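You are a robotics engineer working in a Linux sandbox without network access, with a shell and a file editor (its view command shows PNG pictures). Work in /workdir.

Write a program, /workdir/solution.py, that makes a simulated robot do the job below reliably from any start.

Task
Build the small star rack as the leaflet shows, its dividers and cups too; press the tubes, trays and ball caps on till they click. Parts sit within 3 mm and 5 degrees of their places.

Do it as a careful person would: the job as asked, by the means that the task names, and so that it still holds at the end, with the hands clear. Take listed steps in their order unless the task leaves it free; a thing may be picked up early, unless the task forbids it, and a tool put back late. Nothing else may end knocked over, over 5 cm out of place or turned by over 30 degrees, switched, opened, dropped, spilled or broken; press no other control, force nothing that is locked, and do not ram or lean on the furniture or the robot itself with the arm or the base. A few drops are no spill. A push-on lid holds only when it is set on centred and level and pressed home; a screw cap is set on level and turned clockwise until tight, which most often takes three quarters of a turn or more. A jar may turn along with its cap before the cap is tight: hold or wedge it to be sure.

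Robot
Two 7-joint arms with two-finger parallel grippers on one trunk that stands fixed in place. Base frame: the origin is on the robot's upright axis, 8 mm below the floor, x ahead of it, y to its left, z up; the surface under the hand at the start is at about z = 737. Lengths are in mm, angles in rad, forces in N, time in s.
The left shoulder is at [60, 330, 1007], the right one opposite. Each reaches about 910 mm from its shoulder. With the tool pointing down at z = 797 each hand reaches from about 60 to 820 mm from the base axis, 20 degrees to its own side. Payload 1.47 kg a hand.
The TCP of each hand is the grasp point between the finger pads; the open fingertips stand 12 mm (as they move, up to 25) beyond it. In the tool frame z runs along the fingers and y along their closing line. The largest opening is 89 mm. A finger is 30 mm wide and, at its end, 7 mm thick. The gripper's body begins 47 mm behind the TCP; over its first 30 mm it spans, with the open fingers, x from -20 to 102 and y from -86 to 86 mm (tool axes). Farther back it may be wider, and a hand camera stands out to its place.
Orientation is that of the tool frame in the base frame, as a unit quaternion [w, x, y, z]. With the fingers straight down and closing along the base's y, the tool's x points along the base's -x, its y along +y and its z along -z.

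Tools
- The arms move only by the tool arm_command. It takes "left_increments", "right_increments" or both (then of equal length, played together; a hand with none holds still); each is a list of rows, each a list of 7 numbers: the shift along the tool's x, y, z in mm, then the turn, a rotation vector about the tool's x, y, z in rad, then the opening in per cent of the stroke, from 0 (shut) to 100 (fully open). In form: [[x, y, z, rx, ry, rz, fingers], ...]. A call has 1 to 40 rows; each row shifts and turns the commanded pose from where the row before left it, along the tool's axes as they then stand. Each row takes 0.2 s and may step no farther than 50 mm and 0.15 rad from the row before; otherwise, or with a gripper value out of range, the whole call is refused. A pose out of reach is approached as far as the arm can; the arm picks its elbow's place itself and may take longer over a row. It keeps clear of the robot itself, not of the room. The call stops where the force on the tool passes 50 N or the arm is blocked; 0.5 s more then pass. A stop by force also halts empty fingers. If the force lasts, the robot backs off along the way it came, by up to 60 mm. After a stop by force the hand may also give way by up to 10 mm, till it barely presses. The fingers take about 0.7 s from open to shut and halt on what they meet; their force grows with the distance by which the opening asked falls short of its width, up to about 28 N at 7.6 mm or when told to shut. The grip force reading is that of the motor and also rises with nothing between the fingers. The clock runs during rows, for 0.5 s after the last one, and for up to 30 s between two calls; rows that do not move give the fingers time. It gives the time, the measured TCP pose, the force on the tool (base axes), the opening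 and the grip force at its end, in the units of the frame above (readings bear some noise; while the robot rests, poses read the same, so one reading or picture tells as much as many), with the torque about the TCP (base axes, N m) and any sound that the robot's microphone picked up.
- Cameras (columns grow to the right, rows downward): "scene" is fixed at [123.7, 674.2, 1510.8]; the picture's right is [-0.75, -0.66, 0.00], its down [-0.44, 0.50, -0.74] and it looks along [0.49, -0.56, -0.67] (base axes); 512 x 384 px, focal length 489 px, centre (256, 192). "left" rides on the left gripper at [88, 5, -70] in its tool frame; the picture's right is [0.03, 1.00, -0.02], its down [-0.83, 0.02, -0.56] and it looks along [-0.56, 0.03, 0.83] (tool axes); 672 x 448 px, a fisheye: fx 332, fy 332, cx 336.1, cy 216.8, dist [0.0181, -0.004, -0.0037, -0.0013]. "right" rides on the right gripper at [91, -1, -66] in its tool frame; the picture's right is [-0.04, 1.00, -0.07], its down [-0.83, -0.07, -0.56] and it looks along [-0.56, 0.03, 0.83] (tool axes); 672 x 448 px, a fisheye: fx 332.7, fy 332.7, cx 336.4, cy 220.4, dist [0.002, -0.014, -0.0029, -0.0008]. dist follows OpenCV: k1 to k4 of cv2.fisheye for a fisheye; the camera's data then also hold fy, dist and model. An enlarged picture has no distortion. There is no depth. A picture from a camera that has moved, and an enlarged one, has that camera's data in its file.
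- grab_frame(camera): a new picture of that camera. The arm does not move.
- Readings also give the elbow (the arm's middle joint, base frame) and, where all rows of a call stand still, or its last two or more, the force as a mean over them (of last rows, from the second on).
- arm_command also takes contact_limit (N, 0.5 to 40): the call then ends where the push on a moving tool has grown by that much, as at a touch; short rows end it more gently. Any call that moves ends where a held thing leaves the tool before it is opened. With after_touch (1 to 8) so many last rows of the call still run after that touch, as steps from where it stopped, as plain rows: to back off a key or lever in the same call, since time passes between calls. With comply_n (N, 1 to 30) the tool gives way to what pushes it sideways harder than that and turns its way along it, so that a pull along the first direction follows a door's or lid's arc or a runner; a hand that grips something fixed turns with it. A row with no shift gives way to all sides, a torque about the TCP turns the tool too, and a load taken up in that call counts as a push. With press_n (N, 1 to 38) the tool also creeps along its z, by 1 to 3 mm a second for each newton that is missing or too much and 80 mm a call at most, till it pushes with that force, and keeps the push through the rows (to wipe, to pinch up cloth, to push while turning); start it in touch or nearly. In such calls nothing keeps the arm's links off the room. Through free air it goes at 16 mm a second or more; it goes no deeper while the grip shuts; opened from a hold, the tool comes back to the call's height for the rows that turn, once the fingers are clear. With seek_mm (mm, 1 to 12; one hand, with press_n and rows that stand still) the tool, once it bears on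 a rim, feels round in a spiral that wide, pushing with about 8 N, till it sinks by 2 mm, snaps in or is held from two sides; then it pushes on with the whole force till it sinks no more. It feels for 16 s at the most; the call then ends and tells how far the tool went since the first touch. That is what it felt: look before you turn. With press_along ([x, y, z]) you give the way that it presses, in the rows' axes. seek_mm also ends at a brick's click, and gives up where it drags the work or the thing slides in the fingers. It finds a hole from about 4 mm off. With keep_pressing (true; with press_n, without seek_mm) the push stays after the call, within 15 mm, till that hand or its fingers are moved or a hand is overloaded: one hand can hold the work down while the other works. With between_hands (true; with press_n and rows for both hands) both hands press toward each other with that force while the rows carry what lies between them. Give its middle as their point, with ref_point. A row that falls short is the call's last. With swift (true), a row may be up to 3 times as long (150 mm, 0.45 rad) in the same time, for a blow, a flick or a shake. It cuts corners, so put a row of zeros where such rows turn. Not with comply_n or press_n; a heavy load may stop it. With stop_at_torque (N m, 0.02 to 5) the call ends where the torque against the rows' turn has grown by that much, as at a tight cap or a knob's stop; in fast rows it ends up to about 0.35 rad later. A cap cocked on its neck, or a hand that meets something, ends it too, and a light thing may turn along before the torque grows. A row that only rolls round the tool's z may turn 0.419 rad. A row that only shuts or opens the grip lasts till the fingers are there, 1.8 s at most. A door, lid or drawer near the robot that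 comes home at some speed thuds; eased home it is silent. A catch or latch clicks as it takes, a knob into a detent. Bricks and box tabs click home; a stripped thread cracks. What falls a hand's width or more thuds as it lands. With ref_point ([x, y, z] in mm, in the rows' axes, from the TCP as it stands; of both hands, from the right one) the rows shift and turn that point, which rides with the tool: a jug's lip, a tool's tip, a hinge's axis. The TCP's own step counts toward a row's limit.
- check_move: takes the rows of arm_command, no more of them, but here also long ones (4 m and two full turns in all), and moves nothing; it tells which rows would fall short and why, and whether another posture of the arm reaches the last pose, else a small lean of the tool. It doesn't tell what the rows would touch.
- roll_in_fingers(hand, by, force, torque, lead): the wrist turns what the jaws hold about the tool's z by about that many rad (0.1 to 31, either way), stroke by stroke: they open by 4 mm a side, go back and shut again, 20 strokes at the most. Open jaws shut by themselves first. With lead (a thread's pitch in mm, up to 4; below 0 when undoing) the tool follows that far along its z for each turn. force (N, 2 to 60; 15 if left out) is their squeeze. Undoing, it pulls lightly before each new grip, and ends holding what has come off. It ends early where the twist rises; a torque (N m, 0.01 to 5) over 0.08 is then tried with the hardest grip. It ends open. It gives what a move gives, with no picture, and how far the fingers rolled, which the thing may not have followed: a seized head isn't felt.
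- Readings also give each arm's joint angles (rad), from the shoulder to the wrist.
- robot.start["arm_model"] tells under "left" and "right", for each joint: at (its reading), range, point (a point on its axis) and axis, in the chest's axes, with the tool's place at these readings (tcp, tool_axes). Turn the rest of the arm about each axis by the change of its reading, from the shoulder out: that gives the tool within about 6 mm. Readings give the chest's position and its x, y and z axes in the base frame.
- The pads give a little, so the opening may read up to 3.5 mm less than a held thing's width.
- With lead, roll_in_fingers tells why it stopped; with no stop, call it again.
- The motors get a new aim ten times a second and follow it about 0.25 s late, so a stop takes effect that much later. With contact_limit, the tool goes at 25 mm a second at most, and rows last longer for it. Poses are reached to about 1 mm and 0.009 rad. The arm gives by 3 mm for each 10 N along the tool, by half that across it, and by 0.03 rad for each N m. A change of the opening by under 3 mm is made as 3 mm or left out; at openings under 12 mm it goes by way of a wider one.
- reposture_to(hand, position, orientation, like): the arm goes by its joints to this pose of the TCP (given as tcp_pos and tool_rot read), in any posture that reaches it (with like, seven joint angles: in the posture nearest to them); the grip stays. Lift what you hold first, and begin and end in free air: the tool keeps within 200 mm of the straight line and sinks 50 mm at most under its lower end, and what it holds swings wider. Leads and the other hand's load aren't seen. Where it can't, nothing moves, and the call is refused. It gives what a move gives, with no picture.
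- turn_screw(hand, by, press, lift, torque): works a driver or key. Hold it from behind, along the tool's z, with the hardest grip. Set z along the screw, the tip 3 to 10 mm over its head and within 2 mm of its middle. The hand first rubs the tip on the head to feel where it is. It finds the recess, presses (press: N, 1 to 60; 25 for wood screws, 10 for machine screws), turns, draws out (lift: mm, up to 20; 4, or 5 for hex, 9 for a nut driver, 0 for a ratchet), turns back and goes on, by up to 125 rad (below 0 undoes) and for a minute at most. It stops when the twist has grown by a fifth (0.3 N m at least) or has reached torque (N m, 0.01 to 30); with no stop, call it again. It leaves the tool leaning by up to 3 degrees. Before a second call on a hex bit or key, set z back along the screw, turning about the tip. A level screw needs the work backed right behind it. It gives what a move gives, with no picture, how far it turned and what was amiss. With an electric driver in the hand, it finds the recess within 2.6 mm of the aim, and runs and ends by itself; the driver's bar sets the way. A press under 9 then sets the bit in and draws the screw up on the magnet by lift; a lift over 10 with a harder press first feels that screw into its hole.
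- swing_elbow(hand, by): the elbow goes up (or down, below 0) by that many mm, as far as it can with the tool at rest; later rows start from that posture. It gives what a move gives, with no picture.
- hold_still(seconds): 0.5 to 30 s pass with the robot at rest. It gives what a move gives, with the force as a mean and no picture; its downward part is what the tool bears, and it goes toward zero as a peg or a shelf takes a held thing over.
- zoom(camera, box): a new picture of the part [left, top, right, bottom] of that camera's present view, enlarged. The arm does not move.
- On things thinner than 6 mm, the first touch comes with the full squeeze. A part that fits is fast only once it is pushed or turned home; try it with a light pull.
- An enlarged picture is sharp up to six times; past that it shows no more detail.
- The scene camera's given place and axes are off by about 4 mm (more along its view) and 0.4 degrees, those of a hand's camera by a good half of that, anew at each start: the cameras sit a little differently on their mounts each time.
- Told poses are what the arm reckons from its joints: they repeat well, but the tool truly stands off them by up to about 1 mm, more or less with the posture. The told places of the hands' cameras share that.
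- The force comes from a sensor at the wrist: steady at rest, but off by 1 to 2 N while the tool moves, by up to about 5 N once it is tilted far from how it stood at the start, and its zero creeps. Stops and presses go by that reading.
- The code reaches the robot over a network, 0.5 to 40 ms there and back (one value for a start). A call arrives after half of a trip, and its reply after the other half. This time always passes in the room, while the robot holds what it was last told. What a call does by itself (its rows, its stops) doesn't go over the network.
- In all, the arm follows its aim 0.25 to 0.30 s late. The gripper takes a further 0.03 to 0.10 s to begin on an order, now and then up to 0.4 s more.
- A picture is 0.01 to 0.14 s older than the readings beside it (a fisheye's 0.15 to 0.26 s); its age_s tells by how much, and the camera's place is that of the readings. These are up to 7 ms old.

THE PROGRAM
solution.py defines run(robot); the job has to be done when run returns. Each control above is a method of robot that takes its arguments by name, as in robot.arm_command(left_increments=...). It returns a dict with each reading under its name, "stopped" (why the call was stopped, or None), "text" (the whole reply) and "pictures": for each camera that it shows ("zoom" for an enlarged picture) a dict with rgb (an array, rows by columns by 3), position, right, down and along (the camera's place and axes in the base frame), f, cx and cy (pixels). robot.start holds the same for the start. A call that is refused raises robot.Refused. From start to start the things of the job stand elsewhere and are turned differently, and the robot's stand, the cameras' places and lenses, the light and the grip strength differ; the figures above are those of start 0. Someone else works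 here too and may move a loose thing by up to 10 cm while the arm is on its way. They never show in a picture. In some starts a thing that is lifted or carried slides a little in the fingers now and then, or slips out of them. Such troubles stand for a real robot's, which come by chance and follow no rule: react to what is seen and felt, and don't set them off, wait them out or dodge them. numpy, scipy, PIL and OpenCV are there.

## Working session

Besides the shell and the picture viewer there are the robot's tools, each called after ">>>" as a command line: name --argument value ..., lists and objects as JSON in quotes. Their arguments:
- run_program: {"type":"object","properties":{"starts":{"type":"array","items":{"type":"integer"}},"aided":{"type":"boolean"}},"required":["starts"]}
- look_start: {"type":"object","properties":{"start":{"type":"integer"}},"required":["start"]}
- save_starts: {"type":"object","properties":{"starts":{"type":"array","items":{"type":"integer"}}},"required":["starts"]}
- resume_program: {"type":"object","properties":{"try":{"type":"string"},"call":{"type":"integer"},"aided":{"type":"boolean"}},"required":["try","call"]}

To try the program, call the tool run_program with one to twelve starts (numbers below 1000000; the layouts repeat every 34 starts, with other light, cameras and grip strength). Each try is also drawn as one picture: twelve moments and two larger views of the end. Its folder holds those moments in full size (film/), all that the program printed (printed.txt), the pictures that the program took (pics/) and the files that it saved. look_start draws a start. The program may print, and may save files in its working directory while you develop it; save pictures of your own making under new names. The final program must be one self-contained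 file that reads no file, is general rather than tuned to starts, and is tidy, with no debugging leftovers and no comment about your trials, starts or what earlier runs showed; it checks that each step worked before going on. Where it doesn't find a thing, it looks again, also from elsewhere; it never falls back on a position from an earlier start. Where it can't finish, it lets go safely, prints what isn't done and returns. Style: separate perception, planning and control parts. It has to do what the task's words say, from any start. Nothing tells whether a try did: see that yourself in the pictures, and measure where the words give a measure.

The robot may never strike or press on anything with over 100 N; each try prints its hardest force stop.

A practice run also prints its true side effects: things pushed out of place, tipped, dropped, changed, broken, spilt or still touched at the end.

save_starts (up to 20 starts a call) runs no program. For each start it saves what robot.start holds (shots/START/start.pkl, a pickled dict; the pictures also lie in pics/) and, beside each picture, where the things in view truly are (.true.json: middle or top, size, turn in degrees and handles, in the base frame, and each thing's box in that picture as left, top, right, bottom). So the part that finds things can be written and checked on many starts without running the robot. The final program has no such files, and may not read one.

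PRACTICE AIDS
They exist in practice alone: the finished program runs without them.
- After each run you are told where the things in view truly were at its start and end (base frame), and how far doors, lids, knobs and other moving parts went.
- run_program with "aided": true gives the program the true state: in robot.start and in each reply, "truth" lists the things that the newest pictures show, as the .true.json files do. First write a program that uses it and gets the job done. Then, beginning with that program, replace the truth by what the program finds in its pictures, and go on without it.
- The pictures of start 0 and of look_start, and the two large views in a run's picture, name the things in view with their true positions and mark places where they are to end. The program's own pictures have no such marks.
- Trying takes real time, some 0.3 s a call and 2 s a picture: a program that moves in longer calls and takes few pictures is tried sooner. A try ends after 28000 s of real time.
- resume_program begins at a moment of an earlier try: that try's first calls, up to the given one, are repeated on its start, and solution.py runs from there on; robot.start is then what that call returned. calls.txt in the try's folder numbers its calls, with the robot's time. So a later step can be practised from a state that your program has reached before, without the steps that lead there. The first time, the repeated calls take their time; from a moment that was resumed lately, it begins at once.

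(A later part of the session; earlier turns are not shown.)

```bash
cd /workdir; cat src/70_arm.py
```

```text
# ======================================================================================
# CONTROL: one arm with its hand and camera
# ======================================================================================

class Arm:
    """at is the tool's measured pose, aim the commanded one; an arm is busy while it is out of its rest pose."""

    def __init__(self, robot, side):
        self.robot, self.side = robot, side
        self.chain = Chain(robot.start, side)
        self.load, self.busy, self.clicks, self.failures = None, True, 0, []
        self.read(robot.start)
        self.aim, self.asked = self.at, STROKE
        self.lens = View(robot.start["pictures"][side])
        self.told_mount = inverse(self.at) @ self.lens.told
        self.mount = calibrate_mount(self.lens, self.told_mount, self.opening)

    @property
    def rest(self):
        """The pose, well to the side, from which the camera watches the middle of the board."""
        side = np.sign(self.chain.shoulder[1])
        return pose((560, 480 * side, 1115), tool_axes((0, -0.5 * side, -1), -side * math.pi / 2))

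    @property
    def wound(self):
        """Whether the upper arm has twisted far from the posture that the planner reckons with."""
        return abs(self.joints[2]) > 1.5

    def read(self, reply):
        w, x, y, z = reply[self.side + "_tool_rot"]
        self.at = pose(reply[self.side + "_tcp_pos"], Rotation.from_quat([x, y, z, w]).as_matrix())
        self.opening = reply[self.side + "_opening"]
        self.force = np.array(reply[self.side + "_wrist_force"])
        self.joints = np.array(reply[self.side + "_joint angles"])
        self.elbow = np.array(reply[self.side + "_elbow"])
        self.stopped = reply["stopped"]
        self.listen(reply)

    def listen(self, reply):
        heard = str(reply.get("heard", ""))
        self.clicks += heard.count("snap") + heard.count("click")
        return reply

    def failure(self, goal, reason):
        """A Trouble with a goal, which later plans will shun."""
        self.failures.append(goal)
        return Trouble(f"the {self.side} arm {reason}")

    def rows(self, poses):
        moves = [inverse(a) @ b for a, b in zip([self.aim] + poses, poses)]
        return [[float(value) for value in (*move[:3, 3], *turn_of(move), 100 * self.asked / STROKE)] for move in moves]

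    def command(self, poses, **options):
        """Plays poses, one to a row, and tells whether all of them were played."""
        for first in range(0, len(poses), 40):
            batch = poses[first:first + 40]
            self.read(self.robot.arm_command(**{self.side + "_increments": self.rows(batch)}, **options))
            if self.stopped:
                way = unit(batch[-1][:3, 3] - self.aim[:3, 3])
                on_line = shifted(self.aim, way * (way @ (self.at[:3, 3] - self.aim[:3, 3])))
                self.aim = on_line if "row's line" in self.stopped else self.at
                if self.load and "left the tool" in self.stopped:
                    raise Slipped(self)
                return False
            self.aim = batch[-1]
        return True

    def line_to(self, goal, step):
        distance, angle = gap_between(self.aim, goal)
        count = max(math.ceil(max(distance, 300 * angle) / step - 1e-3), 1)
        return [between(self.aim, goal, (k + 1) / count) for k in range(count)]

    def can_follow(self, poses):
        rows = self.rows(poses[::-1 - len(poses) // 41][::-1])
        return "every row is in reach" in self.robot.check_move(**{self.side + "_increments": rows})["text"]

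    def follow(self, poses):
        """Plays poses through free air, and makes sure that the hand ends at the last one."""
        goal = poses[-1]
        for _ in range(3):
            if not self.command(poses + [goal]) and "left the tool" not in self.stopped:
                raise self.failure(goal, "was stopped on its way")
            if gap_between(self.at, self.aim)[0] > 1.5:
                self.command([self.aim] * 2)
            distance, angle = gap_between(self.at, goal)
            if distance < 2.5 and angle < 0.025:
                self.aim = between(self.aim, self.at, 0.35)
                return
            self.aim = self.at
            if distance > 40:
                break
            poses = self.line_to(goal, 8)
        raise self.failure(goal, "fell short")

    def move(self, goal, step=10.0):
        self.follow(self.line_to(goal, step))

    def settle(self, goal):
        """Comes down to just over a goal in small steps, making up for what the arm misses to the side."""
        for height in (6.0, 3.5, 2.0, 1.0, 0.4, 0.0, 0.0):
            self.command(self.line_to(shifted(goal, Z * height), 5))
            self.aim = between(self.aim, self.at, 0.7)
            if height <= 2 and length((self.at - goal)[:2, 3]) < 0.35:
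                break

    def feel(self, goal, force, step=5.0):
        """Goes straight toward a goal till the push grows by a force; tells how many mm are left."""
        self.command(self.line_to(goal, step) + [goal], contact_limit=force)
        return float(length(goal[:3, 3] - self.at[:3, 3])) if self.stopped else 0.0

    def bear_down(self, forces, idle):
        """From a touch, pushes straight down with each force in turn till there is a click, and eases off again.

        The aim makes up for the way that the arm gives, so that the fingers drag nothing aside."""
        touch, clicks = self.at, self.clicks
        for force in forces:
            give = self.chain.give(self.joints, force * Z + idle - self.force)
            give += 0.7 * np.r_[(self.at - touch)[:2, 3], 0, turn_of(self.at @ inverse(touch))]
            aim = pose(self.aim[:3, 3] - give[:3], turn(-give[3:]) @ self.aim[:3, :3])
            if not self.command(self.line_to(aim, 2.5) + [aim]) or self.clicks > clicks or gap_between(self.at, touch)[0] > 14:
                break
        self.command(self.line_to(touch, 6))

    def set_opening(self, width):
        self.asked = width
        self.command([self.aim])

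    def unwind(self):
        """Takes the planner's posture again; the hand has to be in free air."""
        x, y, z, w = Rotation.from_matrix(self.at[:3, :3]).as_quat()
        try:
            self.read(self.robot.reposture_to(hand=self.side, position=self.at[:3, 3].tolist(), orientation=[w, x, y, z],
                                              like=self.chain.solve(self.at[None])[0][0].tolist()))
        except self.robot.Refused:
            return
        self.aim = self.at

    def look(self, target=None, radius=60.0):
        """A picture of the hand's camera, enlarged around a target if one is given."""
        picture = None
        if target is not None:
            self.lens.camera = self.at @ self.mount
            middle, half = self.lens.project(target), max(radius * self.lens.scale(target), 40)
            box = np.clip([middle - half, middle + half], 0, self.lens.size)
            if (box[1] - box[0]).min() > half:
                picture = self.listen(self.robot.zoom(camera=self.side, box=[int(value) for value in box.ravel()]))["pictures"]["zoom"]
        if picture is None:
            picture = self.listen(self.robot.grab_frame(camera=self.side))["pictures"][self.side]
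        view = View(picture, inverse(self.told_mount) @ self.mount)
        view.tool = view.told @ inverse(self.told_mount)
        view.hand.add_solids(hand_shape(self.opening, self.mount), view.tool)
        return view.mask([])


class Slipped(Trouble):
    """An arm no longer holds its load."""

    def __init__(self, arm):
        super().__init__(f"the {arm.load.part} is not in the {arm.side} hand")
        self.where = apply(arm.at @ arm.load.held, PROBES[arm.load.part.kind].mean(0))
        arm.load = None
```

```bash
cd /workdir; cat /tmp/bash_jobs.1000/3370c5e820f8/rc; tail -3 /tmp/bash_jobs.1000/3370c5e820f8/stdout; cat mk; ./mk; cat dev/tap.py
```

```text
tube {'FAIL-nograsp': 12, 'R': 21, 'direct': 12}
cap {'R': 22, 'FAIL-nograsp': 5, 'direct': 18}
divider {'FAIL-nograsp': 26, 'H': 18, 'RH': 1}
#!/bin/bash
cd /workdir
if [ "$1" = final ]; then cat src/*.py | sed -e :a -e '/^\n*$/{$d;N;ba' -e '}' > solution.py; else cat src/*.py dev/tap.py $1 > solution.py; fi
python -m py_compile solution.py


# ---------------------------------------------------------------- dev tap (not in the final build)
import pickle, time, traceback, os
np.set_printoptions(precision=1, suppress=True, linewidth=200)
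_T = dict(t=0, n=0, log=open('log.txt', 'w'), fits=[], k=0, truth=None)
def _log(*a): print('%6.1f #%d' % (_T['t'], _T['n']), *a, file=_T['log'], flush=True)
def _p(t): return '%s r%s' % (t[:3, 3], turn_of(t) / DEG)
def _d(a, b): return '%s r%s' % (a[:3, 3] - b[:3, 3], turn_of(a @ inverse(b)) / DEG)
class _Tap:
    def __init__(s, r): s.r = r; s.start = r.start; s.Refused = r.Refused
    def __getattr__(s, k):
        def f(**kw):
            r = getattr(s.r, k)(**kw); _T['n'] += 1; _T['t'] = r.get('t', _T['t']); _T['reply'] = r
            if r.get('heard'): _log('   HEARD', r['heard'])
            if r.get('stopped') and 'as much as was asked' not in r['stopped']: _log('   STOP', r['stopped'])
            if k == 'check_move':
                if 'every row is in reach' not in r['text']: _log('   CHECK', r['text'][:300].replace('\n', ' '))
            elif k not in ('arm_command', 'zoom', 'grab_frame'): _log('   ', k, {a: b for a, b in kw.items() if np.size(b) < 8})
            return r
        return f
def _wrap(owner, name, before=None, after=None):
    old = owner[name] if isinstance(owner, dict) else getattr(owner, name)
    def new(*a, **kw):
        if before: before(*a, **kw)
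        r = old(*a, **kw)
        if after: after(r, *a, **kw)
        return r
    owner.__setitem__(name, new) if isinstance(owner, dict) else setattr(owner, name, new)
def _rec(tag, views, **kw):
    _T['k'] += 1
    _T['fits'].append(dict(k=_T['k'], tag=tag, views=[dict(v.meta, solids=(v.blockers.frames, v.blockers.halves, v.blockers.rounds)) for v in views if hasattr(v, 'meta')], **kw))
    return 'f%d' % _T['k']
def _look_after(v, arm, *a, **k):
    v.meta = dict(n=_T['n'], side=arm.side, camera=v.camera, told=v.told, tool=v.tool, focal=v.focal, centre=v.centre, lens=v.lens, opening=arm.opening, mount=arm.mount)
    cv2.imwrite('v%04d.jpg' % _T['n'], v.rgb[..., ::-1], [cv2.IMWRITE_JPEG_QUALITY, 96, cv2.IMWRITE_JPEG_SAMPLING_FACTOR, cv2.IMWRITE_JPEG_SAMPLING_FACTOR_444])
_G = globals()
_wrap(Arm, 'look', after=_look_after)
_wrap(Arm, 'feel', after=lambda r, s, goal, force, *a: _log('   feel', s.side[0], force, 'left %.1f' % r, 'off', _d(s.at, goal), 'F', s.force))
_wrap(Chain, 'give', lambda s, q, f: _log('      F', np.array(_T['reply'][('left' if s.shoulder[1] > 0 else 'right') + '_wrist_force']), np.array(_T['reply'][('left' if s.shoulder[1] > 0 else 'right') + '_tcp_pos'])))
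_wrap(Arm, 'settle', lambda s, g: _T.__setitem__('n0', _T['n']), lambda r, s, g: _log('   settle', _T['n'] - _T['n0'], _d(s.at, g)))
def _reg0(v, *a): _T['cam'] = v.camera
def _reg1(ok, v, *a): v.meta['camera'] = v.camera; _log('   register', ok, 's%.2f' % _T['sup'], (v.camera - _T['cam'])[:3, 3])
_wrap(_G, 'register', _reg0, _reg1)
_wrap(Arm, 'set_opening', after=lambda r, s, w: _log('   opening', w, '->', s.opening, 'F', s.force))
_wrap(Arm, 'follow', after=lambda r, s, poses: _log('   go', s.side[0], len(poses), s.at[:3, 3], 'tilt %d spin %d' % (angle_between(s.at[:3, 2], -Z) / DEG, spin_of(s.at) / DEG), 'err', _d(s.at, poses[-1]), 'q3 %.1f' % s.joints[2]))
_wrap(_G, 'fit_held', after=lambda f, load, views: _log('   held', load.part.kind, _rec('held', views, kind=load.part.kind, at=f.at, prior=views[0].tool @ load.held, pad=load.grasp.pad, width=load.grasp.width), 's%.2f n%d' % (f.support, f.count), 'moved', _d(pose(-load.grasp.pad) @ inverse(views[0].tool) @ f.at @ inverse(load.held) @ pose(load.grasp.pad), pose())))
def _refit0(s, part, views): _T['was'] = part.at
_wrap(Scene, 'refit', _refit0, lambda ok, s, part, views: _log('   refit', part, _rec('refit', [views], kind=part.kind, at=part.at, prior=_T['was']), ok, 's%.2f' % (edge_support(part.shape, part.at, [views]).support if ok else _T['sup']), part.at[:3, 3], 'tilt %.0f' % (tilt_of(part.at) / DEG), 'moved', _d(part.at, _T['was'])))
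def _rack0(s, *a, **k): _T['was'] = s.rack
def _rack1(ok, s, views, also=(), without=None):
    top = max((p for p in s.built if p.kind == 'tray' and p is not without), key=lambda p: p.seat[2, 3])
    _log('   rack', _rec('rack', views, kind='tray', at=top.at, prior=_T['was'] @ top.seat), ok, 's%.2f' % _T['sup'], 'moved', _d(top.at, _T['was'] @ top.seat), 'tilt %.2f' % (tilt_of(s.rack) / DEG))
_wrap(_G, 'refine_pose', after=lambda f, *a, **k: _T.__setitem__('sup', f.support))
_wrap(Scene, 'fit_rack', _rack0, _rack1)
_wrap(Scene, 'fit_seated', after=lambda f, s, part, views: _log('   seated', part, _rec('seated', views, kind=part.kind, at=f.at, prior=part.at), 's%.2f n%d' % (f.support, f.count), 'off', _d(inverse(part.at) @ f.at, pose())))
def _find0(s, *a, **k): _T['parts'] = list(s.parts)
_wrap(Scene, 'find', _find0, lambda r, s, views, *a, **k: _log('find', _rec('find', views, board=s.board, parts=[(p.colour, p.kind, p.at, p.seat) for p in _T['parts']], args=a[1:], new=[(p.colour, p.kind, p.at) for p in s.parts if p not in _T['parts']]), '; '.join('%s %s t%d' % (p, p.middle.round(), tilt_of(p.at) / DEG) for p in s.parts if p not in _T['parts']), 'missing', s.missing()))
_wrap(Scene, 'find_tumbled', _find0, lambda p, s, views, held, colour, spot: _log('tumbled', _rec('tumbled', views, board=s.board, parts=[(q.colour, q.kind, q.at, q.seat) for q in _T['parts']], args=(colour, spot), new=[(p.colour, p.kind, p.at)] if p else []), colour, spot, p and '%s %s t%d s%.2f' % (p, p.middle.round(), tilt_of(p.at) / DEG, edge_support(p.shape, p.at, views).support)))
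_wrap(Scene, 'forget_moved', _find0, lambda r, s, view, target: [_log('   FORGOT', p, p.middle, _rec('forgot', [view.mask(s.parts)], kind=p.kind, at=p.at, prior=p.at)) for p in _T['parts'] if p not in s.parts])
_wrap(_G, 'plan_pick', after=lambda p, arms, t, part, goal, gs: _log(' pick?', part, part.middle.round(), p and '%s grasp %d w%.0f lean %.0f slant %.2f cost %.1f' % (p.arm.side, gs.index(p.grasp), p.grasp.width, angle_between(p.tool[:3, 2], -Z) / DEG, p.tool[2, 1], p.cost)))
_wrap(_G, 'choose_site', after=lambda r, arms, s, base: _log('site', _p(r), 'from', _p(base.at), 'board', _p(s.board)))
for _n in ('set_down', 'seat', 'press', 'finish', 'search', 'hand_over', 'study'): _wrap(Hands, _n, lambda *a, _n=_n, **k: _log(' ' + _n.upper()))
for _n in ('relay', 'recover'): _wrap(Job, _n, lambda s, a, *b, _n=_n: _log(_n.upper(), a))
def _state(job):
    import copy
    d = dict(board=job.scene.board, parts=[(p.colour, p.kind, p.at, p.seat, p.home) for p in job.scene.parts], arms=[(a.mount, a.told_mount, a.aim, a.asked, a.busy, a.lens.__dict__ | dict(rgb=None, tones=None, _field=None, _open=None, hand=None, blockers=None)) for a in job.hands.arms], model={k: job.hands.arms[0].robot.start[k] for k in ('arm_model', 'chest position', 'chest axes')})
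    _T.setdefault('states', {})[_T['n']] = d
def _add0(job, step): _state(job); _log('== STEP', LEAFLET.index(step) + 1, step.colour, step.kind, 'cpu %.0f' % time.process_time())
_wrap(Job, 'add_part', _add0); _wrap(Job, 'lay_base', _add0)
_run = run
import builtins
def print(*a, **k):
    if k.get('file') or not str(a[0]).startswith(('Step', 'Trying')): builtins.print(*a, **k)
    elif str(a[0]).startswith('Steps'): builtins.print(a[0][:40])
def run(robot):
    t0 = time.time()
    try: _run(_Tap(robot))
    except Exception: print(traceback.format_exc().splitlines()[-1][:150]); _log(traceback.format_exc())
    pickle.dump(dict(fits=_T['fits'], states=_T.get('states')), open('fits.pkl', 'wb')); print('wall %.0f sim %.0f cpu %.0f calls %d' % (time.time() - t0, _T['t'], time.process_time(), _T['n']))cat: /tmp/bash_jobs.1000/3370c5e820f8/rc: No such file or directory
```

```bash
cd /workdir; kill -- -$(cat /tmp/bash_jobs.1000/3370c5e820f8/pid); export OMP_NUM_THREADS=1; timeout 300 python dev/mock.py 17:15 | tail -3
```

```text
17:15 54s Rcap Rcap capR5w29 Rcap OK
```

>>> run_program --starts '[3,4,5,6,7,8,9,10]'

```text
start 3: the program ran to its end; ended at 988 s after 701 calls; force stops 0; side effects: none; picture: runs/019_start3/film.png
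truly, at the start (base frame, mm): pink star tray middle [605.0, 15.0, 759.0], turned -79.0 degrees; purple divider middle [418.0, 99.0, 750.0], turned -156.0 degrees; purple divider middle [379.0, 96.0, 750.0], turned -179.0 degrees; purple divider middle [419.0, -29.0, 750.0], turned 29.0 degrees; purple divider middle [373.0, -52.0, 750.0], turned -178.0 degrees; purple hanging cup middle [381.0, 335.0, 752.0], turned -161.0 degrees; purple hanging cup middle [431.0, -333.0, 752.0], turned -5.0 degrees; yellow star tray middle [644.0, -236.0, 755.0], turned 160.0 degrees; orange star tray middle [582.0, 318.0, 759.0], turned 94.0 degrees; white tube middle [451.0, -226.0, 764.0], turned -70.0 degrees; white tube middle [431.0, 281.0, 764.0], turned -77.0 degrees; white tube middle [435.0, 368.0, 764.0], turned 4.0 degrees; white tube middle [482.0, -172.0, 764.0], turned 152.0 degrees; blue tube middle [453.0, -286.0, 764.0], turned 117.0 degrees; blue tube middle [463.0, 232.0, 764.0], turned -56.0 degrees; blue tube middle [463.0, 309.0, 764.0], turned 135.0 degrees
truly, at the end (base frame, mm): pink star tray middle [543.0, -15.0, 759.0], turned -90.0 degrees; purple divider middle [542.0, -15.0, 872.0], turned -89.0 degrees; purple divider middle [542.0, -16.0, 979.0], turned 91.0 degrees; purple divider middle [542.0, 25.0, 766.0], turned 90.0 degrees; purple divider middle [543.0, -55.0, 766.0], turned -90.0 degrees; purple hanging cup middle [381.0, 335.0, 752.0], turned -161.0 degrees; purple hanging cup middle [431.0, -333.0, 752.0], turned -5.0 degrees; yellow star tray middle [543.0, -15.0, 865.0], turned -89.0 degrees; orange star tray middle [543.0, -15.0, 971.0], turned 91.0 degrees; white tube middle [603.0, -103.0, 812.0], turned -57.0 degrees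; white tube middle [483.0, -104.0, 812.0], turned -78.0 degrees; white tube middle [602.0, 73.0, 812.0], turned -27.0 degrees; white tube middle [482.0, 72.0, 812.0], turned 165.0 degrees; blue tube middle [484.0, -104.0, 918.0], turned 120.0 degrees; blue tube middle [602.0, 73.0, 918.0], turned -57.0 degrees; blue tube middle [482.0, 72.0, 918.0], turned 104.0 degrees
Stopped: no hand can get at the white cap.
Steps not done: 9 (white cap), 10 (purpl
wall 1248 sim 988 cpu 139 calls 701

start 4: the program ran to its end; ended at 1323 s after 956 calls; force stops 0; side effects: none; picture: runs/019_start4/film.png
truly, at the start (base frame, mm): pink star tray middle [537.0, -95.0, 768.0], turned -173.0 degrees; purple divider middle [343.0, -20.0, 764.0], turned 159.0 degrees; purple divider middle [308.0, -15.0, 764.0], turned 177.0 degrees; purple divider middle [309.0, -177.0, 764.0], turned 177.0 degrees; purple divider middle [280.0, -166.0, 764.0], turned 175.0 degrees; purple hanging cup middle [330.0, 268.0, 765.0], turned -86.0 degrees; purple hanging cup middle [281.0, -447.0, 765.0], turned -93.0 degrees; yellow star tray middle [495.0, -400.0, 772.0], turned -39.0 degrees; orange star tray middle [530.0, 142.0, 772.0], turned -98.0 degrees; white tube middle [365.0, -333.0, 777.0], turned 25.0 degrees; white tube middle [339.0, -382.0, 777.0], turned 67.0 degrees; white tube middle [383.0, 219.0, 777.0], turned -92.0 degrees; white tube middle [405.0, 246.0, 777.0], turned 122.0 degrees; blue tube middle [353.0, -282.0, 777.0], turned -160.0 degrees; blue tube middle [375.0, 90.0, 777.0], turned -2.0 degrees; blue tube middle [380.0, 155.0, 777.0], turned -66.0 degrees
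truly, at the end (base frame, mm): pink star tray middle [482.0, -59.0, 772.0], turned -96.0 degrees; purple divider middle [486.0, -18.0, 780.0], turned 84.0 degrees; purple divider middle [477.0, -99.0, 780.0], turned 84.0 degrees; purple divider middle [482.0, -58.0, 886.0], turned -96.0 degrees; purple divider middle [482.0, -59.0, 992.0], turned -96.0 degrees; purple hanging cup middle [471.0, -164.0, 982.0], turned -96.0 degrees; purple hanging cup middle [493.0, 46.0, 982.0], turned 84.0 degrees; yellow star tray middle [482.0, -59.0, 878.0], turned 84.0 degrees; orange star tray middle [482.0, -59.0, 984.0], turned -96.0 degrees; white tube middle [413.0, -140.0, 825.0], turned 54.0 degrees; white tube middle [432.0, 35.0, 825.0], turned 125.0 degrees; white tube middle [532.0, -153.0, 825.0], turned 162.0 degrees; white tube middle [551.0, 22.0, 825.0], turned 91.0 degrees; blue tube middle [413.0, -140.0, 931.0], turned -132.0 degrees; blue tube middle [532.0, -153.0, 931.0], turned -49.0 degrees; blue tube middle [551.0, 22.0, 931.0], turned -82.0 degrees
The rack is built.
wall 1546 sim 1323 cpu 129 calls 956

start 5: the program ran to its end; ended at 1153 s after 806 calls; force stops 0; side effects: none; picture: runs/019_start5/film.png
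truly, at the start (base frame, mm): pink star tray middle [576.0, 120.0, 773.0], turned -90.0 degrees; purple divider middle [412.0, 156.0, 765.0], turned -24.0 degrees; purple divider middle [335.0, 147.0, 765.0], turned -7.0 degrees; purple divider middle [420.0, 26.0, 765.0], turned 178.0 degrees; purple divider middle [356.0, 1.0, 765.0], turned 148.0 degrees; purple hanging cup middle [392.0, 339.0, 766.0], turned -179.0 degrees; purple hanging cup middle [322.0, -213.0, 766.0], turned 98.0 degrees; yellow star tray middle [589.0, 350.0, 773.0], turned -1.0 degrees; orange star tray middle [593.0, -219.0, 773.0], turned -53.0 degrees; white tube middle [462.0, 253.0, 778.0], turned 171.0 degrees; white tube middle [429.0, -256.0, 778.0], turned -115.0 degrees; white tube middle [455.0, 391.0, 778.0], turned -91.0 degrees; white tube middle [416.0, -210.0, 778.0], turned 176.0 degrees; blue tube middle [451.0, -101.0, 778.0], turned -39.0 degrees; blue tube middle [429.0, -147.0, 778.0], turned 49.0 degrees; blue tube middle [466.0, 439.0, 778.0], turned 122.0 degrees
truly, at the end (base frame, mm): pink star tray middle [514.0, 56.0, 773.0], turned -92.0 degrees; purple divider middle [512.0, 16.0, 781.0], turned -92.0 degrees; purple divider middle [513.0, 55.0, 993.0], turned 88.0 degrees; purple divider middle [515.0, 96.0, 781.0], turned 88.0 degrees; purple divider middle [513.0, 55.0, 887.0], turned 89.0 degrees; purple hanging cup middle [392.0, 339.0, 766.0], turned -179.0 degrees; purple hanging cup middle [322.0, -213.0, 766.0], turned 98.0 degrees; yellow star tray middle [514.0, 56.0, 880.0], turned -92.0 degrees; orange star tray middle [514.0, 56.0, 986.0], turned -92.0 degrees; white tube middle [456.0, 145.0, 827.0], turned 141.0 degrees; white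 tube middle [451.0, -31.0, 827.0], turned -84.0 degrees; white tube middle [576.0, 142.0, 827.0], turned -121.0 degrees; white tube middle [571.0, -34.0, 827.0], turned -169.0 degrees; blue tube middle [456.0, 145.0, 933.0], turned -69.0 degrees; blue tube middle [571.0, -34.0, 933.0], turned 3.0 degrees; blue tube middle [451.0, -31.0, 933.0], turned 61.0 degrees
Stopped: the white cap does not lie as it seemed to.
Steps not done: 9 (white cap), 10 (purpl
wall 1375 sim 1153 cpu 158 calls 806

start 6: the program ran to its end; ended at 1070 s after 838 calls; force stops 0; side effects: none; picture: runs/019_start6/film.png
truly, at the start (base frame, mm): pink star tray middle [590.0, 2.0, 764.0], turned -121.0 degrees; purple divider middle [452.0, 121.0, 755.0], turned -38.0 degrees; purple divider middle [422.0, 134.0, 755.0], turned 143.0 degrees; purple divider middle [430.0, -27.0, 755.0], turned -137.0 degrees; purple divider middle [369.0, -26.0, 755.0], turned -173.0 degrees; purple hanging cup middle [669.0, 358.0, 757.0], turned -144.0 degrees; purple hanging cup middle [355.0, -264.0, 757.0], turned 13.0 degrees; yellow star tray middle [642.0, 221.0, 764.0], turned -179.0 degrees; orange star tray middle [613.0, -328.0, 760.0], turned 41.0 degrees; white tube middle [446.0, -317.0, 769.0], turned -141.0 degrees; white tube middle [526.0, 343.0, 769.0], turned -150.0 degrees; white tube middle [477.0, -124.0, 769.0], turned 56.0 degrees; white tube middle [545.0, 385.0, 769.0], turned 131.0 degrees; blue tube middle [443.0, -253.0, 769.0], turned -84.0 degrees; blue tube middle [508.0, 265.0, 769.0], turned -39.0 degrees; blue tube middle [505.0, 315.0, 769.0], turned -161.0 degrees
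truly, at the end (base frame, mm): pink star tray middle [576.0, 16.0, 764.0], turned -96.0 degrees; purple divider middle [580.0, 56.0, 771.0], turned -96.0 degrees; purple divider middle [576.0, 16.0, 877.0], turned 84.0 degrees; purple divider middle [572.0, -24.0, 771.0], turned -96.0 degrees; purple divider middle [577.0, 16.0, 984.0], turned -96.0 degrees; purple hanging cup middle [587.0, 121.0, 973.0], turned 84.0 degrees; purple hanging cup middle [566.0, -89.0, 973.0], turned -96.0 degrees; yellow star tray middle [576.0, 16.0, 870.0], turned 84.0 degrees; orange star tray middle [576.0, 16.0, 976.0], turned 84.0 degrees; white tube middle [626.0, -78.0, 817.0], turned -111.0 degrees; white tube middle [645.0, 97.0, 817.0], turned -166.0 degrees; white tube middle [525.0, 110.0, 817.0], turned 72.0 degrees; white tube middle [507.0, -65.0, 817.0], turned 86.0 degrees; blue tube middle [626.0, -78.0, 923.0], turned -159.0 degrees; blue tube middle [645.0, 97.0, 923.0], turned 36.0 degrees; blue tube middle [525.0, 110.0, 923.0], turned 168.0 degrees
The rack is built.
wall 1333 sim 1070 cpu 77 calls 838

start 7: the program ran to its end; ended at 1060 s after 782 calls; force stops 0; side effects: none; picture: runs/019_start7/film.png
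truly, at the start (base frame, mm): pink star tray middle [554.0, -228.0, 773.0], turned 162.0 degrees; purple divider middle [425.0, -94.0, 765.0], turned -27.0 degrees; purple divider middle [397.0, -69.0, 765.0], turned 173.0 degrees; purple divider middle [430.0, -224.0, 765.0], turned 173.0 degrees; purple divider middle [364.0, -233.0, 765.0], turned -5.0 degrees; purple hanging cup middle [416.0, 172.0, 766.0], turned -6.0 degrees; purple hanging cup middle [363.0, -416.0, 766.0], turned -66.0 degrees; yellow star tray middle [632.0, 73.0, 773.0], turned -11.0 degrees; orange star tray middle [619.0, -445.0, 773.0], turned 74.0 degrees; white tube middle [439.0, -466.0, 778.0], turned -143.0 degrees; white tube middle [519.0, 121.0, 778.0], turned 126.0 degrees; white tube middle [460.0, -335.0, 778.0], turned -161.0 degrees; white tube middle [503.0, 195.0, 778.0], turned -3.0 degrees; blue tube middle [412.0, -499.0, 778.0], turned 24.0 degrees; blue tube middle [487.0, 74.0, 778.0], turned -17.0 degrees; blue tube middle [468.0, -386.0, 778.0], turned -56.0 degrees
truly, at the end (base frame, mm): pink star tray middle [546.0, -123.0, 773.0], turned 84.0 degrees; purple divider middle [542.0, -163.0, 781.0], turned -96.0 degrees; purple divider middle [551.0, -83.0, 781.0], turned 84.0 degrees; purple divider middle [547.0, -123.0, 887.0], turned -96.0 degrees; purple divider middle [547.0, -123.0, 993.0], turned 84.0 degrees; purple hanging cup middle [416.0, 172.0, 766.0], turned -6.0 degrees; purple hanging cup middle [363.0, -416.0, 766.0], turned -66.0 degrees; yellow star tray middle [546.0, -123.0, 879.0], turned 84.0 degrees; orange star tray middle [546.0, -123.0, 986.0], turned 84.0 degrees; white tube middle [616.0, -42.0, 826.0], turned -97.0 degrees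; white tube middle [596.0, -217.0, 826.0], turned 81.0 degrees; white tube middle [477.0, -204.0, 826.0], turned -145.0 degrees; white tube middle [496.0, -29.0, 826.0], turned -17.0 degrees; blue tube middle [477.0, -204.0, 932.0], turned 69.0 degrees; blue tube middle [596.0, -217.0, 932.0], turned -46.0 degrees; blue tube middle [496.0, -29.0, 932.0], turned -12.0 degrees
Stopped: the white cap does not lie as it seemed to.
Steps not done: 9 (white cap), 10 (purpl
wall 1295 sim 1060 cpu 92 calls 781

start 8: the program ran to its end; ended at 1076 s after 834 calls; force stops 0; side effects: none; picture: runs/019_start8/film.png
truly, at the start (base frame, mm): pink star tray middle [602.0, -37.0, 768.0], turned 177.0 degrees; purple divider middle [438.0, 2.0, 759.0], turned -31.0 degrees; purple divider middle [397.0, 18.0, 759.0], turned -29.0 degrees; purple divider middle [414.0, -149.0, 759.0], turned -47.0 degrees; purple divider middle [351.0, -120.0, 759.0], turned 163.0 degrees; purple hanging cup middle [420.0, 201.0, 761.0], turned 82.0 degrees; purple hanging cup middle [499.0, -451.0, 761.0], turned 104.0 degrees; yellow star tray middle [635.0, 185.0, 768.0], turned 68.0 degrees; orange star tray middle [641.0, -384.0, 764.0], turned -96.0 degrees; white tube middle [413.0, -410.0, 773.0], turned 177.0 degrees; white tube middle [515.0, 151.0, 773.0], turned 143.0 degrees; white tube middle [484.0, 232.0, 773.0], turned 48.0 degrees; white tube middle [447.0, -283.0, 773.0], turned -113.0 degrees; blue tube middle [456.0, -319.0, 773.0], turned -122.0 degrees; blue tube middle [525.0, 275.0, 773.0], turned -173.0 degrees; blue tube middle [438.0, -352.0, 773.0], turned -101.0 degrees
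truly, at the end (base frame, mm): pink star tray middle [559.0, -39.0, 768.0], turned -94.0 degrees; purple divider middle [562.0, 1.0, 775.0], turned -94.0 degrees; purple divider middle [556.0, -78.0, 775.0], turned -94.0 degrees; purple divider middle [559.0, -39.0, 882.0], turned -94.0 degrees; purple divider middle [558.0, -39.0, 988.0], turned -95.0 degrees; purple hanging cup middle [566.0, 66.0, 978.0], turned 86.0 degrees; purple hanging cup middle [551.0, -144.0, 978.0], turned -94.0 degrees; yellow star tray middle [559.0, -39.0, 874.0], turned 86.0 degrees; orange star tray middle [559.0, -39.0, 980.0], turned -94.0 degrees; white tube middle [612.0, -131.0, 821.0], turned -151.0 degrees; white tube middle [625.0, 44.0, 821.0], turned 129.0 degrees; white tube middle [505.0, 54.0, 821.0], turned 35.0 degrees; white tube middle [492.0, -122.0, 821.0], turned -97.0 degrees; blue tube middle [612.0, -131.0, 927.0], turned -107.0 degrees; blue tube middle [506.0, 54.0, 927.0], turned 173.0 degrees; blue tube middle [492.0, -122.0, 927.0], turned -71.0 degrees
The rack is built.
wall 1281 sim 1076 cpu 76 calls 833

start 9: the program ran to its end; ended at 1020 s after 778 calls; force stops 0; side effects: none; picture: runs/019_start9/film.png
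truly, at the start (base frame, mm): pink star tray middle [619.0, 32.0, 771.0], turned 112.0 degrees; purple divider middle [425.0, 92.0, 763.0], turned -145.0 degrees; purple divider middle [360.0, 65.0, 763.0], turned 175.0 degrees; purple divider middle [430.0, -65.0, 763.0], turned 1.0 degrees; purple divider middle [380.0, -80.0, 763.0], turned -159.0 degrees; purple hanging cup middle [377.0, 334.0, 764.0], turned 82.0 degrees; purple hanging cup middle [373.0, -377.0, 764.0], turned -1.0 degrees; yellow star tray middle [660.0, -290.0, 771.0], turned 50.0 degrees; orange star tray middle [601.0, 283.0, 771.0], turned 89.0 degrees; white tube middle [453.0, 234.0, 776.0], turned 127.0 degrees; white tube middle [459.0, -346.0, 776.0], turned -144.0 degrees; white tube middle [463.0, 291.0, 776.0], turned 80.0 degrees; white tube middle [450.0, -256.0, 776.0], turned 127.0 degrees; blue tube middle [472.0, 324.0, 776.0], turned -98.0 degrees; blue tube middle [458.0, 175.0, 776.0], turned -55.0 degrees; blue tube middle [453.0, -303.0, 776.0], turned -75.0 degrees
truly, at the end (base frame, mm): pink star tray middle [547.0, -33.0, 771.0], turned 90.0 degrees; purple divider middle [548.0, 7.0, 779.0], turned -90.0 degrees; purple divider middle [547.0, -33.0, 991.0], turned 90.0 degrees; purple divider middle [547.0, -73.0, 779.0], turned 90.0 degrees; purple divider middle [548.0, -33.0, 885.0], turned -90.0 degrees; purple hanging cup middle [547.0, 73.0, 981.0], turned 90.0 degrees; purple hanging cup middle [547.0, -138.0, 981.0], turned -90.0 degrees; yellow star tray middle [547.0, -33.0, 877.0], turned 90.0 degrees; orange star tray middle [547.0, -33.0, 984.0], turned 90.0 degrees; white tube middle [607.0, -121.0, 824.0], turned -116.0 degrees; white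 tube middle [607.0, 55.0, 824.0], turned 50.0 degrees; white tube middle [487.0, -121.0, 824.0], turned 142.0 degrees; blue tube middle [487.0, 55.0, 931.0], turned -128.0 degrees; blue tube middle [607.0, 55.0, 931.0], turned -56.0 degrees; blue tube middle [488.0, -121.0, 931.0], turned -46.0 degrees; blue tube middle [608.0, -121.0, 931.0], turned -25.0 degrees
The rack is built.
wall 1262 sim 1020 cpu 77 calls 778

start 10: the program ran to its end; ended at 1580 s after 1222 calls; force stops 0; side effects: none; picture: runs/019_start10/film.png
truly, at the start (base frame, mm): pink star tray middle [551.0, -22.0, 773.0], turned -55.0 degrees; purple divider middle [399.0, 104.0, 764.0], turned 167.0 degrees; purple divider middle [361.0, 96.0, 764.0], turned 173.0 degrees; purple divider middle [375.0, -41.0, 764.0], turned 160.0 degrees; purple divider middle [330.0, -48.0, 764.0], turned 171.0 degrees; purple hanging cup middle [422.0, 336.0, 766.0], turned -2.0 degrees; purple hanging cup middle [306.0, -274.0, 766.0], turned -79.0 degrees; yellow star tray middle [568.0, 245.0, 773.0], turned -90.0 degrees; orange star tray middle [555.0, -348.0, 769.0], turned 18.0 degrees; white tube middle [427.0, -222.0, 778.0], turned 129.0 degrees; white tube middle [473.0, 336.0, 778.0], turned 174.0 degrees; white tube middle [414.0, -333.0, 778.0], turned 83.0 degrees; white tube middle [389.0, -186.0, 778.0], turned 94.0 degrees; blue tube middle [460.0, 271.0, 778.0], turned -77.0 degrees; blue tube middle [464.0, 307.0, 778.0], turned -14.0 degrees; blue tube middle [464.0, 175.0, 778.0], turned 113.0 degrees
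truly, at the end (base frame, mm): pink star tray middle [523.0, -20.0, 773.0], turned -84.0 degrees; purple divider middle [523.0, -20.0, 886.0], turned -84.0 degrees; purple divider middle [523.0, -20.0, 993.0], turned 96.0 degrees; purple divider middle [519.0, 20.0, 780.0], turned 96.0 degrees; purple divider middle [527.0, -59.0, 780.0], turned 96.0 degrees; purple hanging cup middle [513.0, 85.0, 982.0], turned 96.0 degrees; purple hanging cup middle [534.0, -125.0, 982.0], turned -84.0 degrees; yellow star tray middle [523.0, -20.0, 879.0], turned -84.0 degrees; orange star tray middle [523.0, -20.0, 985.0], turned 96.0 degrees; white tube middle [591.0, -101.0, 826.0], turned 159.0 degrees; white tube middle [454.0, 61.0, 826.0], turned 144.0 degrees; white tube middle [472.0, -114.0, 826.0], turned 112.0 degrees; white tube middle [573.0, 74.0, 826.0], turned 137.0 degrees; blue tube middle [573.0, 74.0, 932.0], turned -91.0 degrees; blue tube middle [454.0, 61.0, 932.0], turned -44.0 degrees; blue tube middle [591.0, -101.0, 932.0], turned 67.0 degrees
The rack is built.
wall 1871 sim 1580 cpu 125 calls 1222
```

```bash
cd /workdir; cp -r src tmp/src_019; ./st 19 | cut -c1-900; cat sup; cat lg
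```

```text
3 u 1tr:D 2di:s.1 2di:s.. 3tu:s4s4s..P! 3tu:s.2P! 3tu:s5s4s5s..P! 3tu:s.2P! 4tr:s..P! 5di:s.. 6tu:s.2P! 6tu:s..P! 6tu:s..P! 6tu:s..P! 7tr:s..P! 8di:s.. 9ca:<X692> 9ca:s..P! 9ca:(Rcap)Ds..P! 9ca:(Rcap)Ds..P! 9ca:cc<X950> 9ca:(Rcap)<X954> 9ca:(Rcap)<X954> 9ca:(Rcap)<X954> 9ca:(Rcap)<X954> 9ca:(Rcap)<X954> 9ca:(Rcap)<X954> 9ca:(Rcap)<X954> 9ca:(Rcap)<X954> 9ca:(Rcap)<X954> 9ca:(Rcap)<X954> 9ca:(Rcap)
4 u 1tr:uD 2di:s..{s0.93 1.9 0.3} 2di:s..{s0.86 2.5 1.0} 3tu:s.3P! 3tu:s..P! 3tu:s3s3s3s3s3s4s4s..P! 3tu:s5s.2P! 4tr:s..P! 5di:s.1 6tu:s..P! 6tu:s.2P! 6tu:s4s.2P! 6tu:s.2P! 7tr:s..P! 8di:s.. 9ca:cc<X726> 9ca:<X741> 9ca:us..P! 9ca:cc<X813> 9ca:cc<X813> 9ca:cc<X813> 9ca:cc<X813> 9ca:cc<X813> 9ca:cc<X813> 9ca:(Rcap)<X842> 9ca:(Rcap)u<X900> 9ca:(Rcap)Ds..P! 9ca:(Rcap)Ds..P! 9ca:(Rcap)<X1122> 9ca:(Rcap)Ds..P! 10cu:s.. 10cu:s.10s..{s0.70 1.0 2.1}
5 u 1tr:(Rcap)<X135>D 2di:s.. 2di:s.1{s0.88 3.9 0.4} 3tu:(Rcap)<X218>s.2P! 3tu:s.2P! 3tu:s.2P! 3tu:s.2P! 4tr:s..P! 5di:s.1 6tu:(Rcap)Ds.2P! 6tu:s..P! 6tu:s..P! 6tu:s..P! 7tr:s..P! 8di:s.1{s0.64 2.5 4.4} 9ca:<X743> 9ca:u<X766> 9ca:<X773> 9ca:s..P! 9ca:s..P! 9ca:(Rcap)Dus..P! 9ca:<X1035> 9ca:(Rcap)<X1052> 9ca:(Rcap)<X1067> 9ca:(Rcap)<X1082> 9ca:(Rcap)<X1096> 9ca:<X1102> 9ca:<X1108> 9ca:(Rcap)<X1122> 9ca:(Rcap)<X1137> 9ca:u
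6 u 1tr:uD 2di:s.. 2di:s.. 3tu:s4s.2P! 3tu:s..P! 3tu:s5s5s4s5s.3P! 3tu:s.2P! 4tr:s..P! 5di:s.. 6tu:s.2P! 6tu:s4s4s..P! 6tu:s3s4s..P! 6tu:s3s4s3s5s3s5s5s..P! 7tr:s..P! 8di:s.. 9ca:s..P! 9ca:s..P! 9ca:s..P! 9ca:(Rcap)Ds..P! 10cu:s.. 10cu:us..{s0.76 1.2 2.1}
7 u 1tr:D 2di:s.1 2di:s.2 3tu:s.2P! 3tu:s6s.3P! 3tu:s5s.3P! 3tu:s.3P! 4tr:s..P! 5di:s.. 6tu:s5s5s5s5s5s.3P! 6tu:s.3P! 6tu:s..P! 6tu:s..P! 7tr:s..P! 8di:s.. 9ca:<X662> 9ca:cc<X670> 9ca:<X685> 9ca:u<X711> 9ca:<X718> 9ca:s..Pu! 9ca:s6<X851>D[thud] 9ca:u<X902> 9ca:cc<X912> 9ca:<X918> 9ca:[thud]<X942> 9ca:u<X984> 9ca:s..P! 9ca:<X1047> 9ca:u
8 u 1tr:D 2di:s.. 2di:s.. 3tu:us.2P! 3tu:s.2P! 3tu:s4s5s4s4s5s4s6s.2P! 3tu:s5s..P! 4tr:s..P! 5di:s.1 6tu:s.2P! 6tu:s.2P! 6tu:s..P! 6tu:s4s4s4s..P! 7tr:s..P! 8di:s.. 9ca:s5s..P! 9ca:s5s5s..P! 9ca:us..P! 9ca:(Rcap)Ds..Pu! 10cu:s.. 10cu:s..
9 u 1tr:D 2di:s.. 2di:s.. 3tu:s4s5s4s.2P! 3tu:s.2P! 3tu:s.2P! 3tu:s.2P! 4tr:s..P! 5di:s.. 6tu:s..P! 6tu:s5s.2P! 6tu:s.2P! 6tu:s..P! 7tr:s..P! 8di:s.. 9ca:s..P! 9ca:s4s4s..Pu! 9ca:(Rcap)Dcc<X837> 9ca:s5s..P! 9ca:s..P! 10cu:s.. 10cu:s.1
10 uu 1tr:D 2di:s.. 2di:s.. 3tu:s3s4s3s4s4s4s5s.2P! 3tu:s..P! 3tu:s.2P! 3tu:s4s4s4s5s4s4s5s.2P! 4tr:s..P! 5di:<X499> 5di:s.. 6tu:s4s..P! 6tu:s5s5s.2P! 6tu:s4s4s3s4s..P! 6tu:s..P! 7tr:s..P! 8di:s.. 9ca:<X837> 9ca:s8s9s..P! 9ca:(Rcap)D<X943> 9ca:us4s5s4s3s4s5s4s3<X1045>D 9ca:<X1068> 9ca:s..[thud]PPP{s0.20 0.7 0.4}<X1163> 9ca:(Rcap)Ds..P! 9ca:(Rcap)Ds5s4s..Pu! 9ca:(Rcap)Ds..P! 10cu:s.2{s0.71 1.8 2.8} 10cu:s..{s0.77 1.4 2.2}
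#!/usr/bin/env python
# sup RUN...: support percentiles by tag and kind
import sys,glob,re,collections,numpy as np
S=collections.defaultdict(list)
for r in sys.argv[1:]:
  for d in glob.glob('/workdir/runs/%03d_start*'%int(r)):
    for l in open(d+'/log.txt'):
        m=re.search(r' (refit|held|seated|rack|register)\s+(?:(\w+) )??(tray|tube|cap|cup|divider)? ?(f\d+)?.*? s(\d\.\d+)',l)
        if m: S[m[1],m[3] or '',m[2] if m[3]=='tube' and m[2] else ''].append((float(m[5]),'%s:%s %s'%(r,d.split('start')[-1],m[4])))
for k,v in sorted(S.items()):
    v.sort(); print(*k,len(v),'med %.2f'%v[len(v)//2][0],'low',', '.join('%.2f(%s)'%x for x in v[:4]))
#!/bin/bash
# lg RUN START FROM TO [all]: log lines between two times
f=$(printf "/workdir/runs/%03d_start%s/log.txt" $1 $2)
awk -v a=${3:-0} -v b=${4:-99999} '($1+0>=a && $1+0<=b) || $2 !~ /^#/' $f | { if [ -z "$5" ]; then grep -v "   go \|SEARCH\|   opening"; else cat; fi; } | sed -E 's/ +/ /g; s/\[ /[/g; s/ \]/]/g; s/-0\. /0 /g; s/([0-9])\. /\1 /g' | cut -c1-${W:-170}
```

```bash
cd /workdir; ./sup 19 | cut -c1-150; grep -h "feel" runs/019_start10/log.txt | awk '$1>270 && $1<420' | sed -E 's/ +/ /g; s/\[ /[/g' | grep -v "left 0.0" | cut -c1-110 | head -24
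```

```text
held cap  113 med 0.88 low 0.31(19:7 f116), 0.43(19:7 f112), 0.45(19:7 f114), 0.45(19:7 f117)
held cup  21 med 0.76 low 0.68(19:10 f220), 0.69(19:10 f222), 0.70(19:8 f142), 0.72(19:4 f157)
held divider  64 med 0.88 low 0.61(19:5 f19), 0.66(19:10 f75), 0.74(19:10 f122), 0.74(19:5 f85)
held tray  48 med 0.89 low 0.77(19:10 f115), 0.80(19:10 f117), 0.80(19:10 f3), 0.82(19:10 f4)
held tube  201 med 0.83 low 0.58(19:7 f19), 0.67(19:10 f38), 0.69(19:4 f41), 0.70(19:4 f43)
rack   401 med 0.87 low 0.65(19:10 f134), 0.67(19:10 f132), 0.67(19:10 f173), 0.67(19:10 f174)
refit   279 med 0.90 low 0.19(19:7 None), 0.20(19:7 None), 0.26(19:5 None), 0.31(19:7 None)
register   75 med 0.76 low 0.56(19:6 None), 0.57(19:6 None), 0.58(19:10 None), 0.58(19:7 None)
seated   43 med 0.82 low 0.20(19:10 None), 0.60(19:10 None), 0.64(19:5 None), 0.68(19:8 None)
 307.6 #230 feel r 3.0 left 8.5 off [0.4 -0.4 8.5] r[-0.1 0. -0.1] F [0.1 0. 0.4]
 334.7 #253 feel r 4.0 left 2.5 off [0.2 -0.1 2.5] r[0.2 -0. -0. ] F [0. 0.1 0.8]
 341.5 #259 feel r 3.0 left 8.4 off [-0.1 0.4 8.4] r[0.2 -0.1 0.1] F [0.2 0.2 0.7]
 376.1 #289 feel l 4.0 left 3.9 off [0.2 0.2 3.9] r[-0.1 0.2 0. ] F [-0.1 -0.2 -0.4]
 382.5 #296 feel l 4.0 left 4.0 off [0.2 0.2 4. ] r[-0.1 0.2 0. ] F [0. -0.2 -0.1]
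 391.6 #307 feel l 4.0 left 4.4 off [0.1 0.5 4.3] r[-0.1 0.3 -0. ] F [0.2 -0.3 -0.3]
 398.0 #314 feel l 4.0 left 4.9 off [-0.3 -0.2 4.9] r[-0.1 0.1 -0. ] F [-0.2 -0.5 -0.2]
 407.0 #325 feel l 4.0 left 3.7 off [0.1 -0.3 3.7] r[-0.1 0.1 -0. ] F [-0.1 -0.4 -0.5]
 415.4 #335 feel l 4.0 left 4.3 off [-0.1 0.1 4.3] r[-0.4 0. -0. ] F [-0.3 0. -0.2]
```

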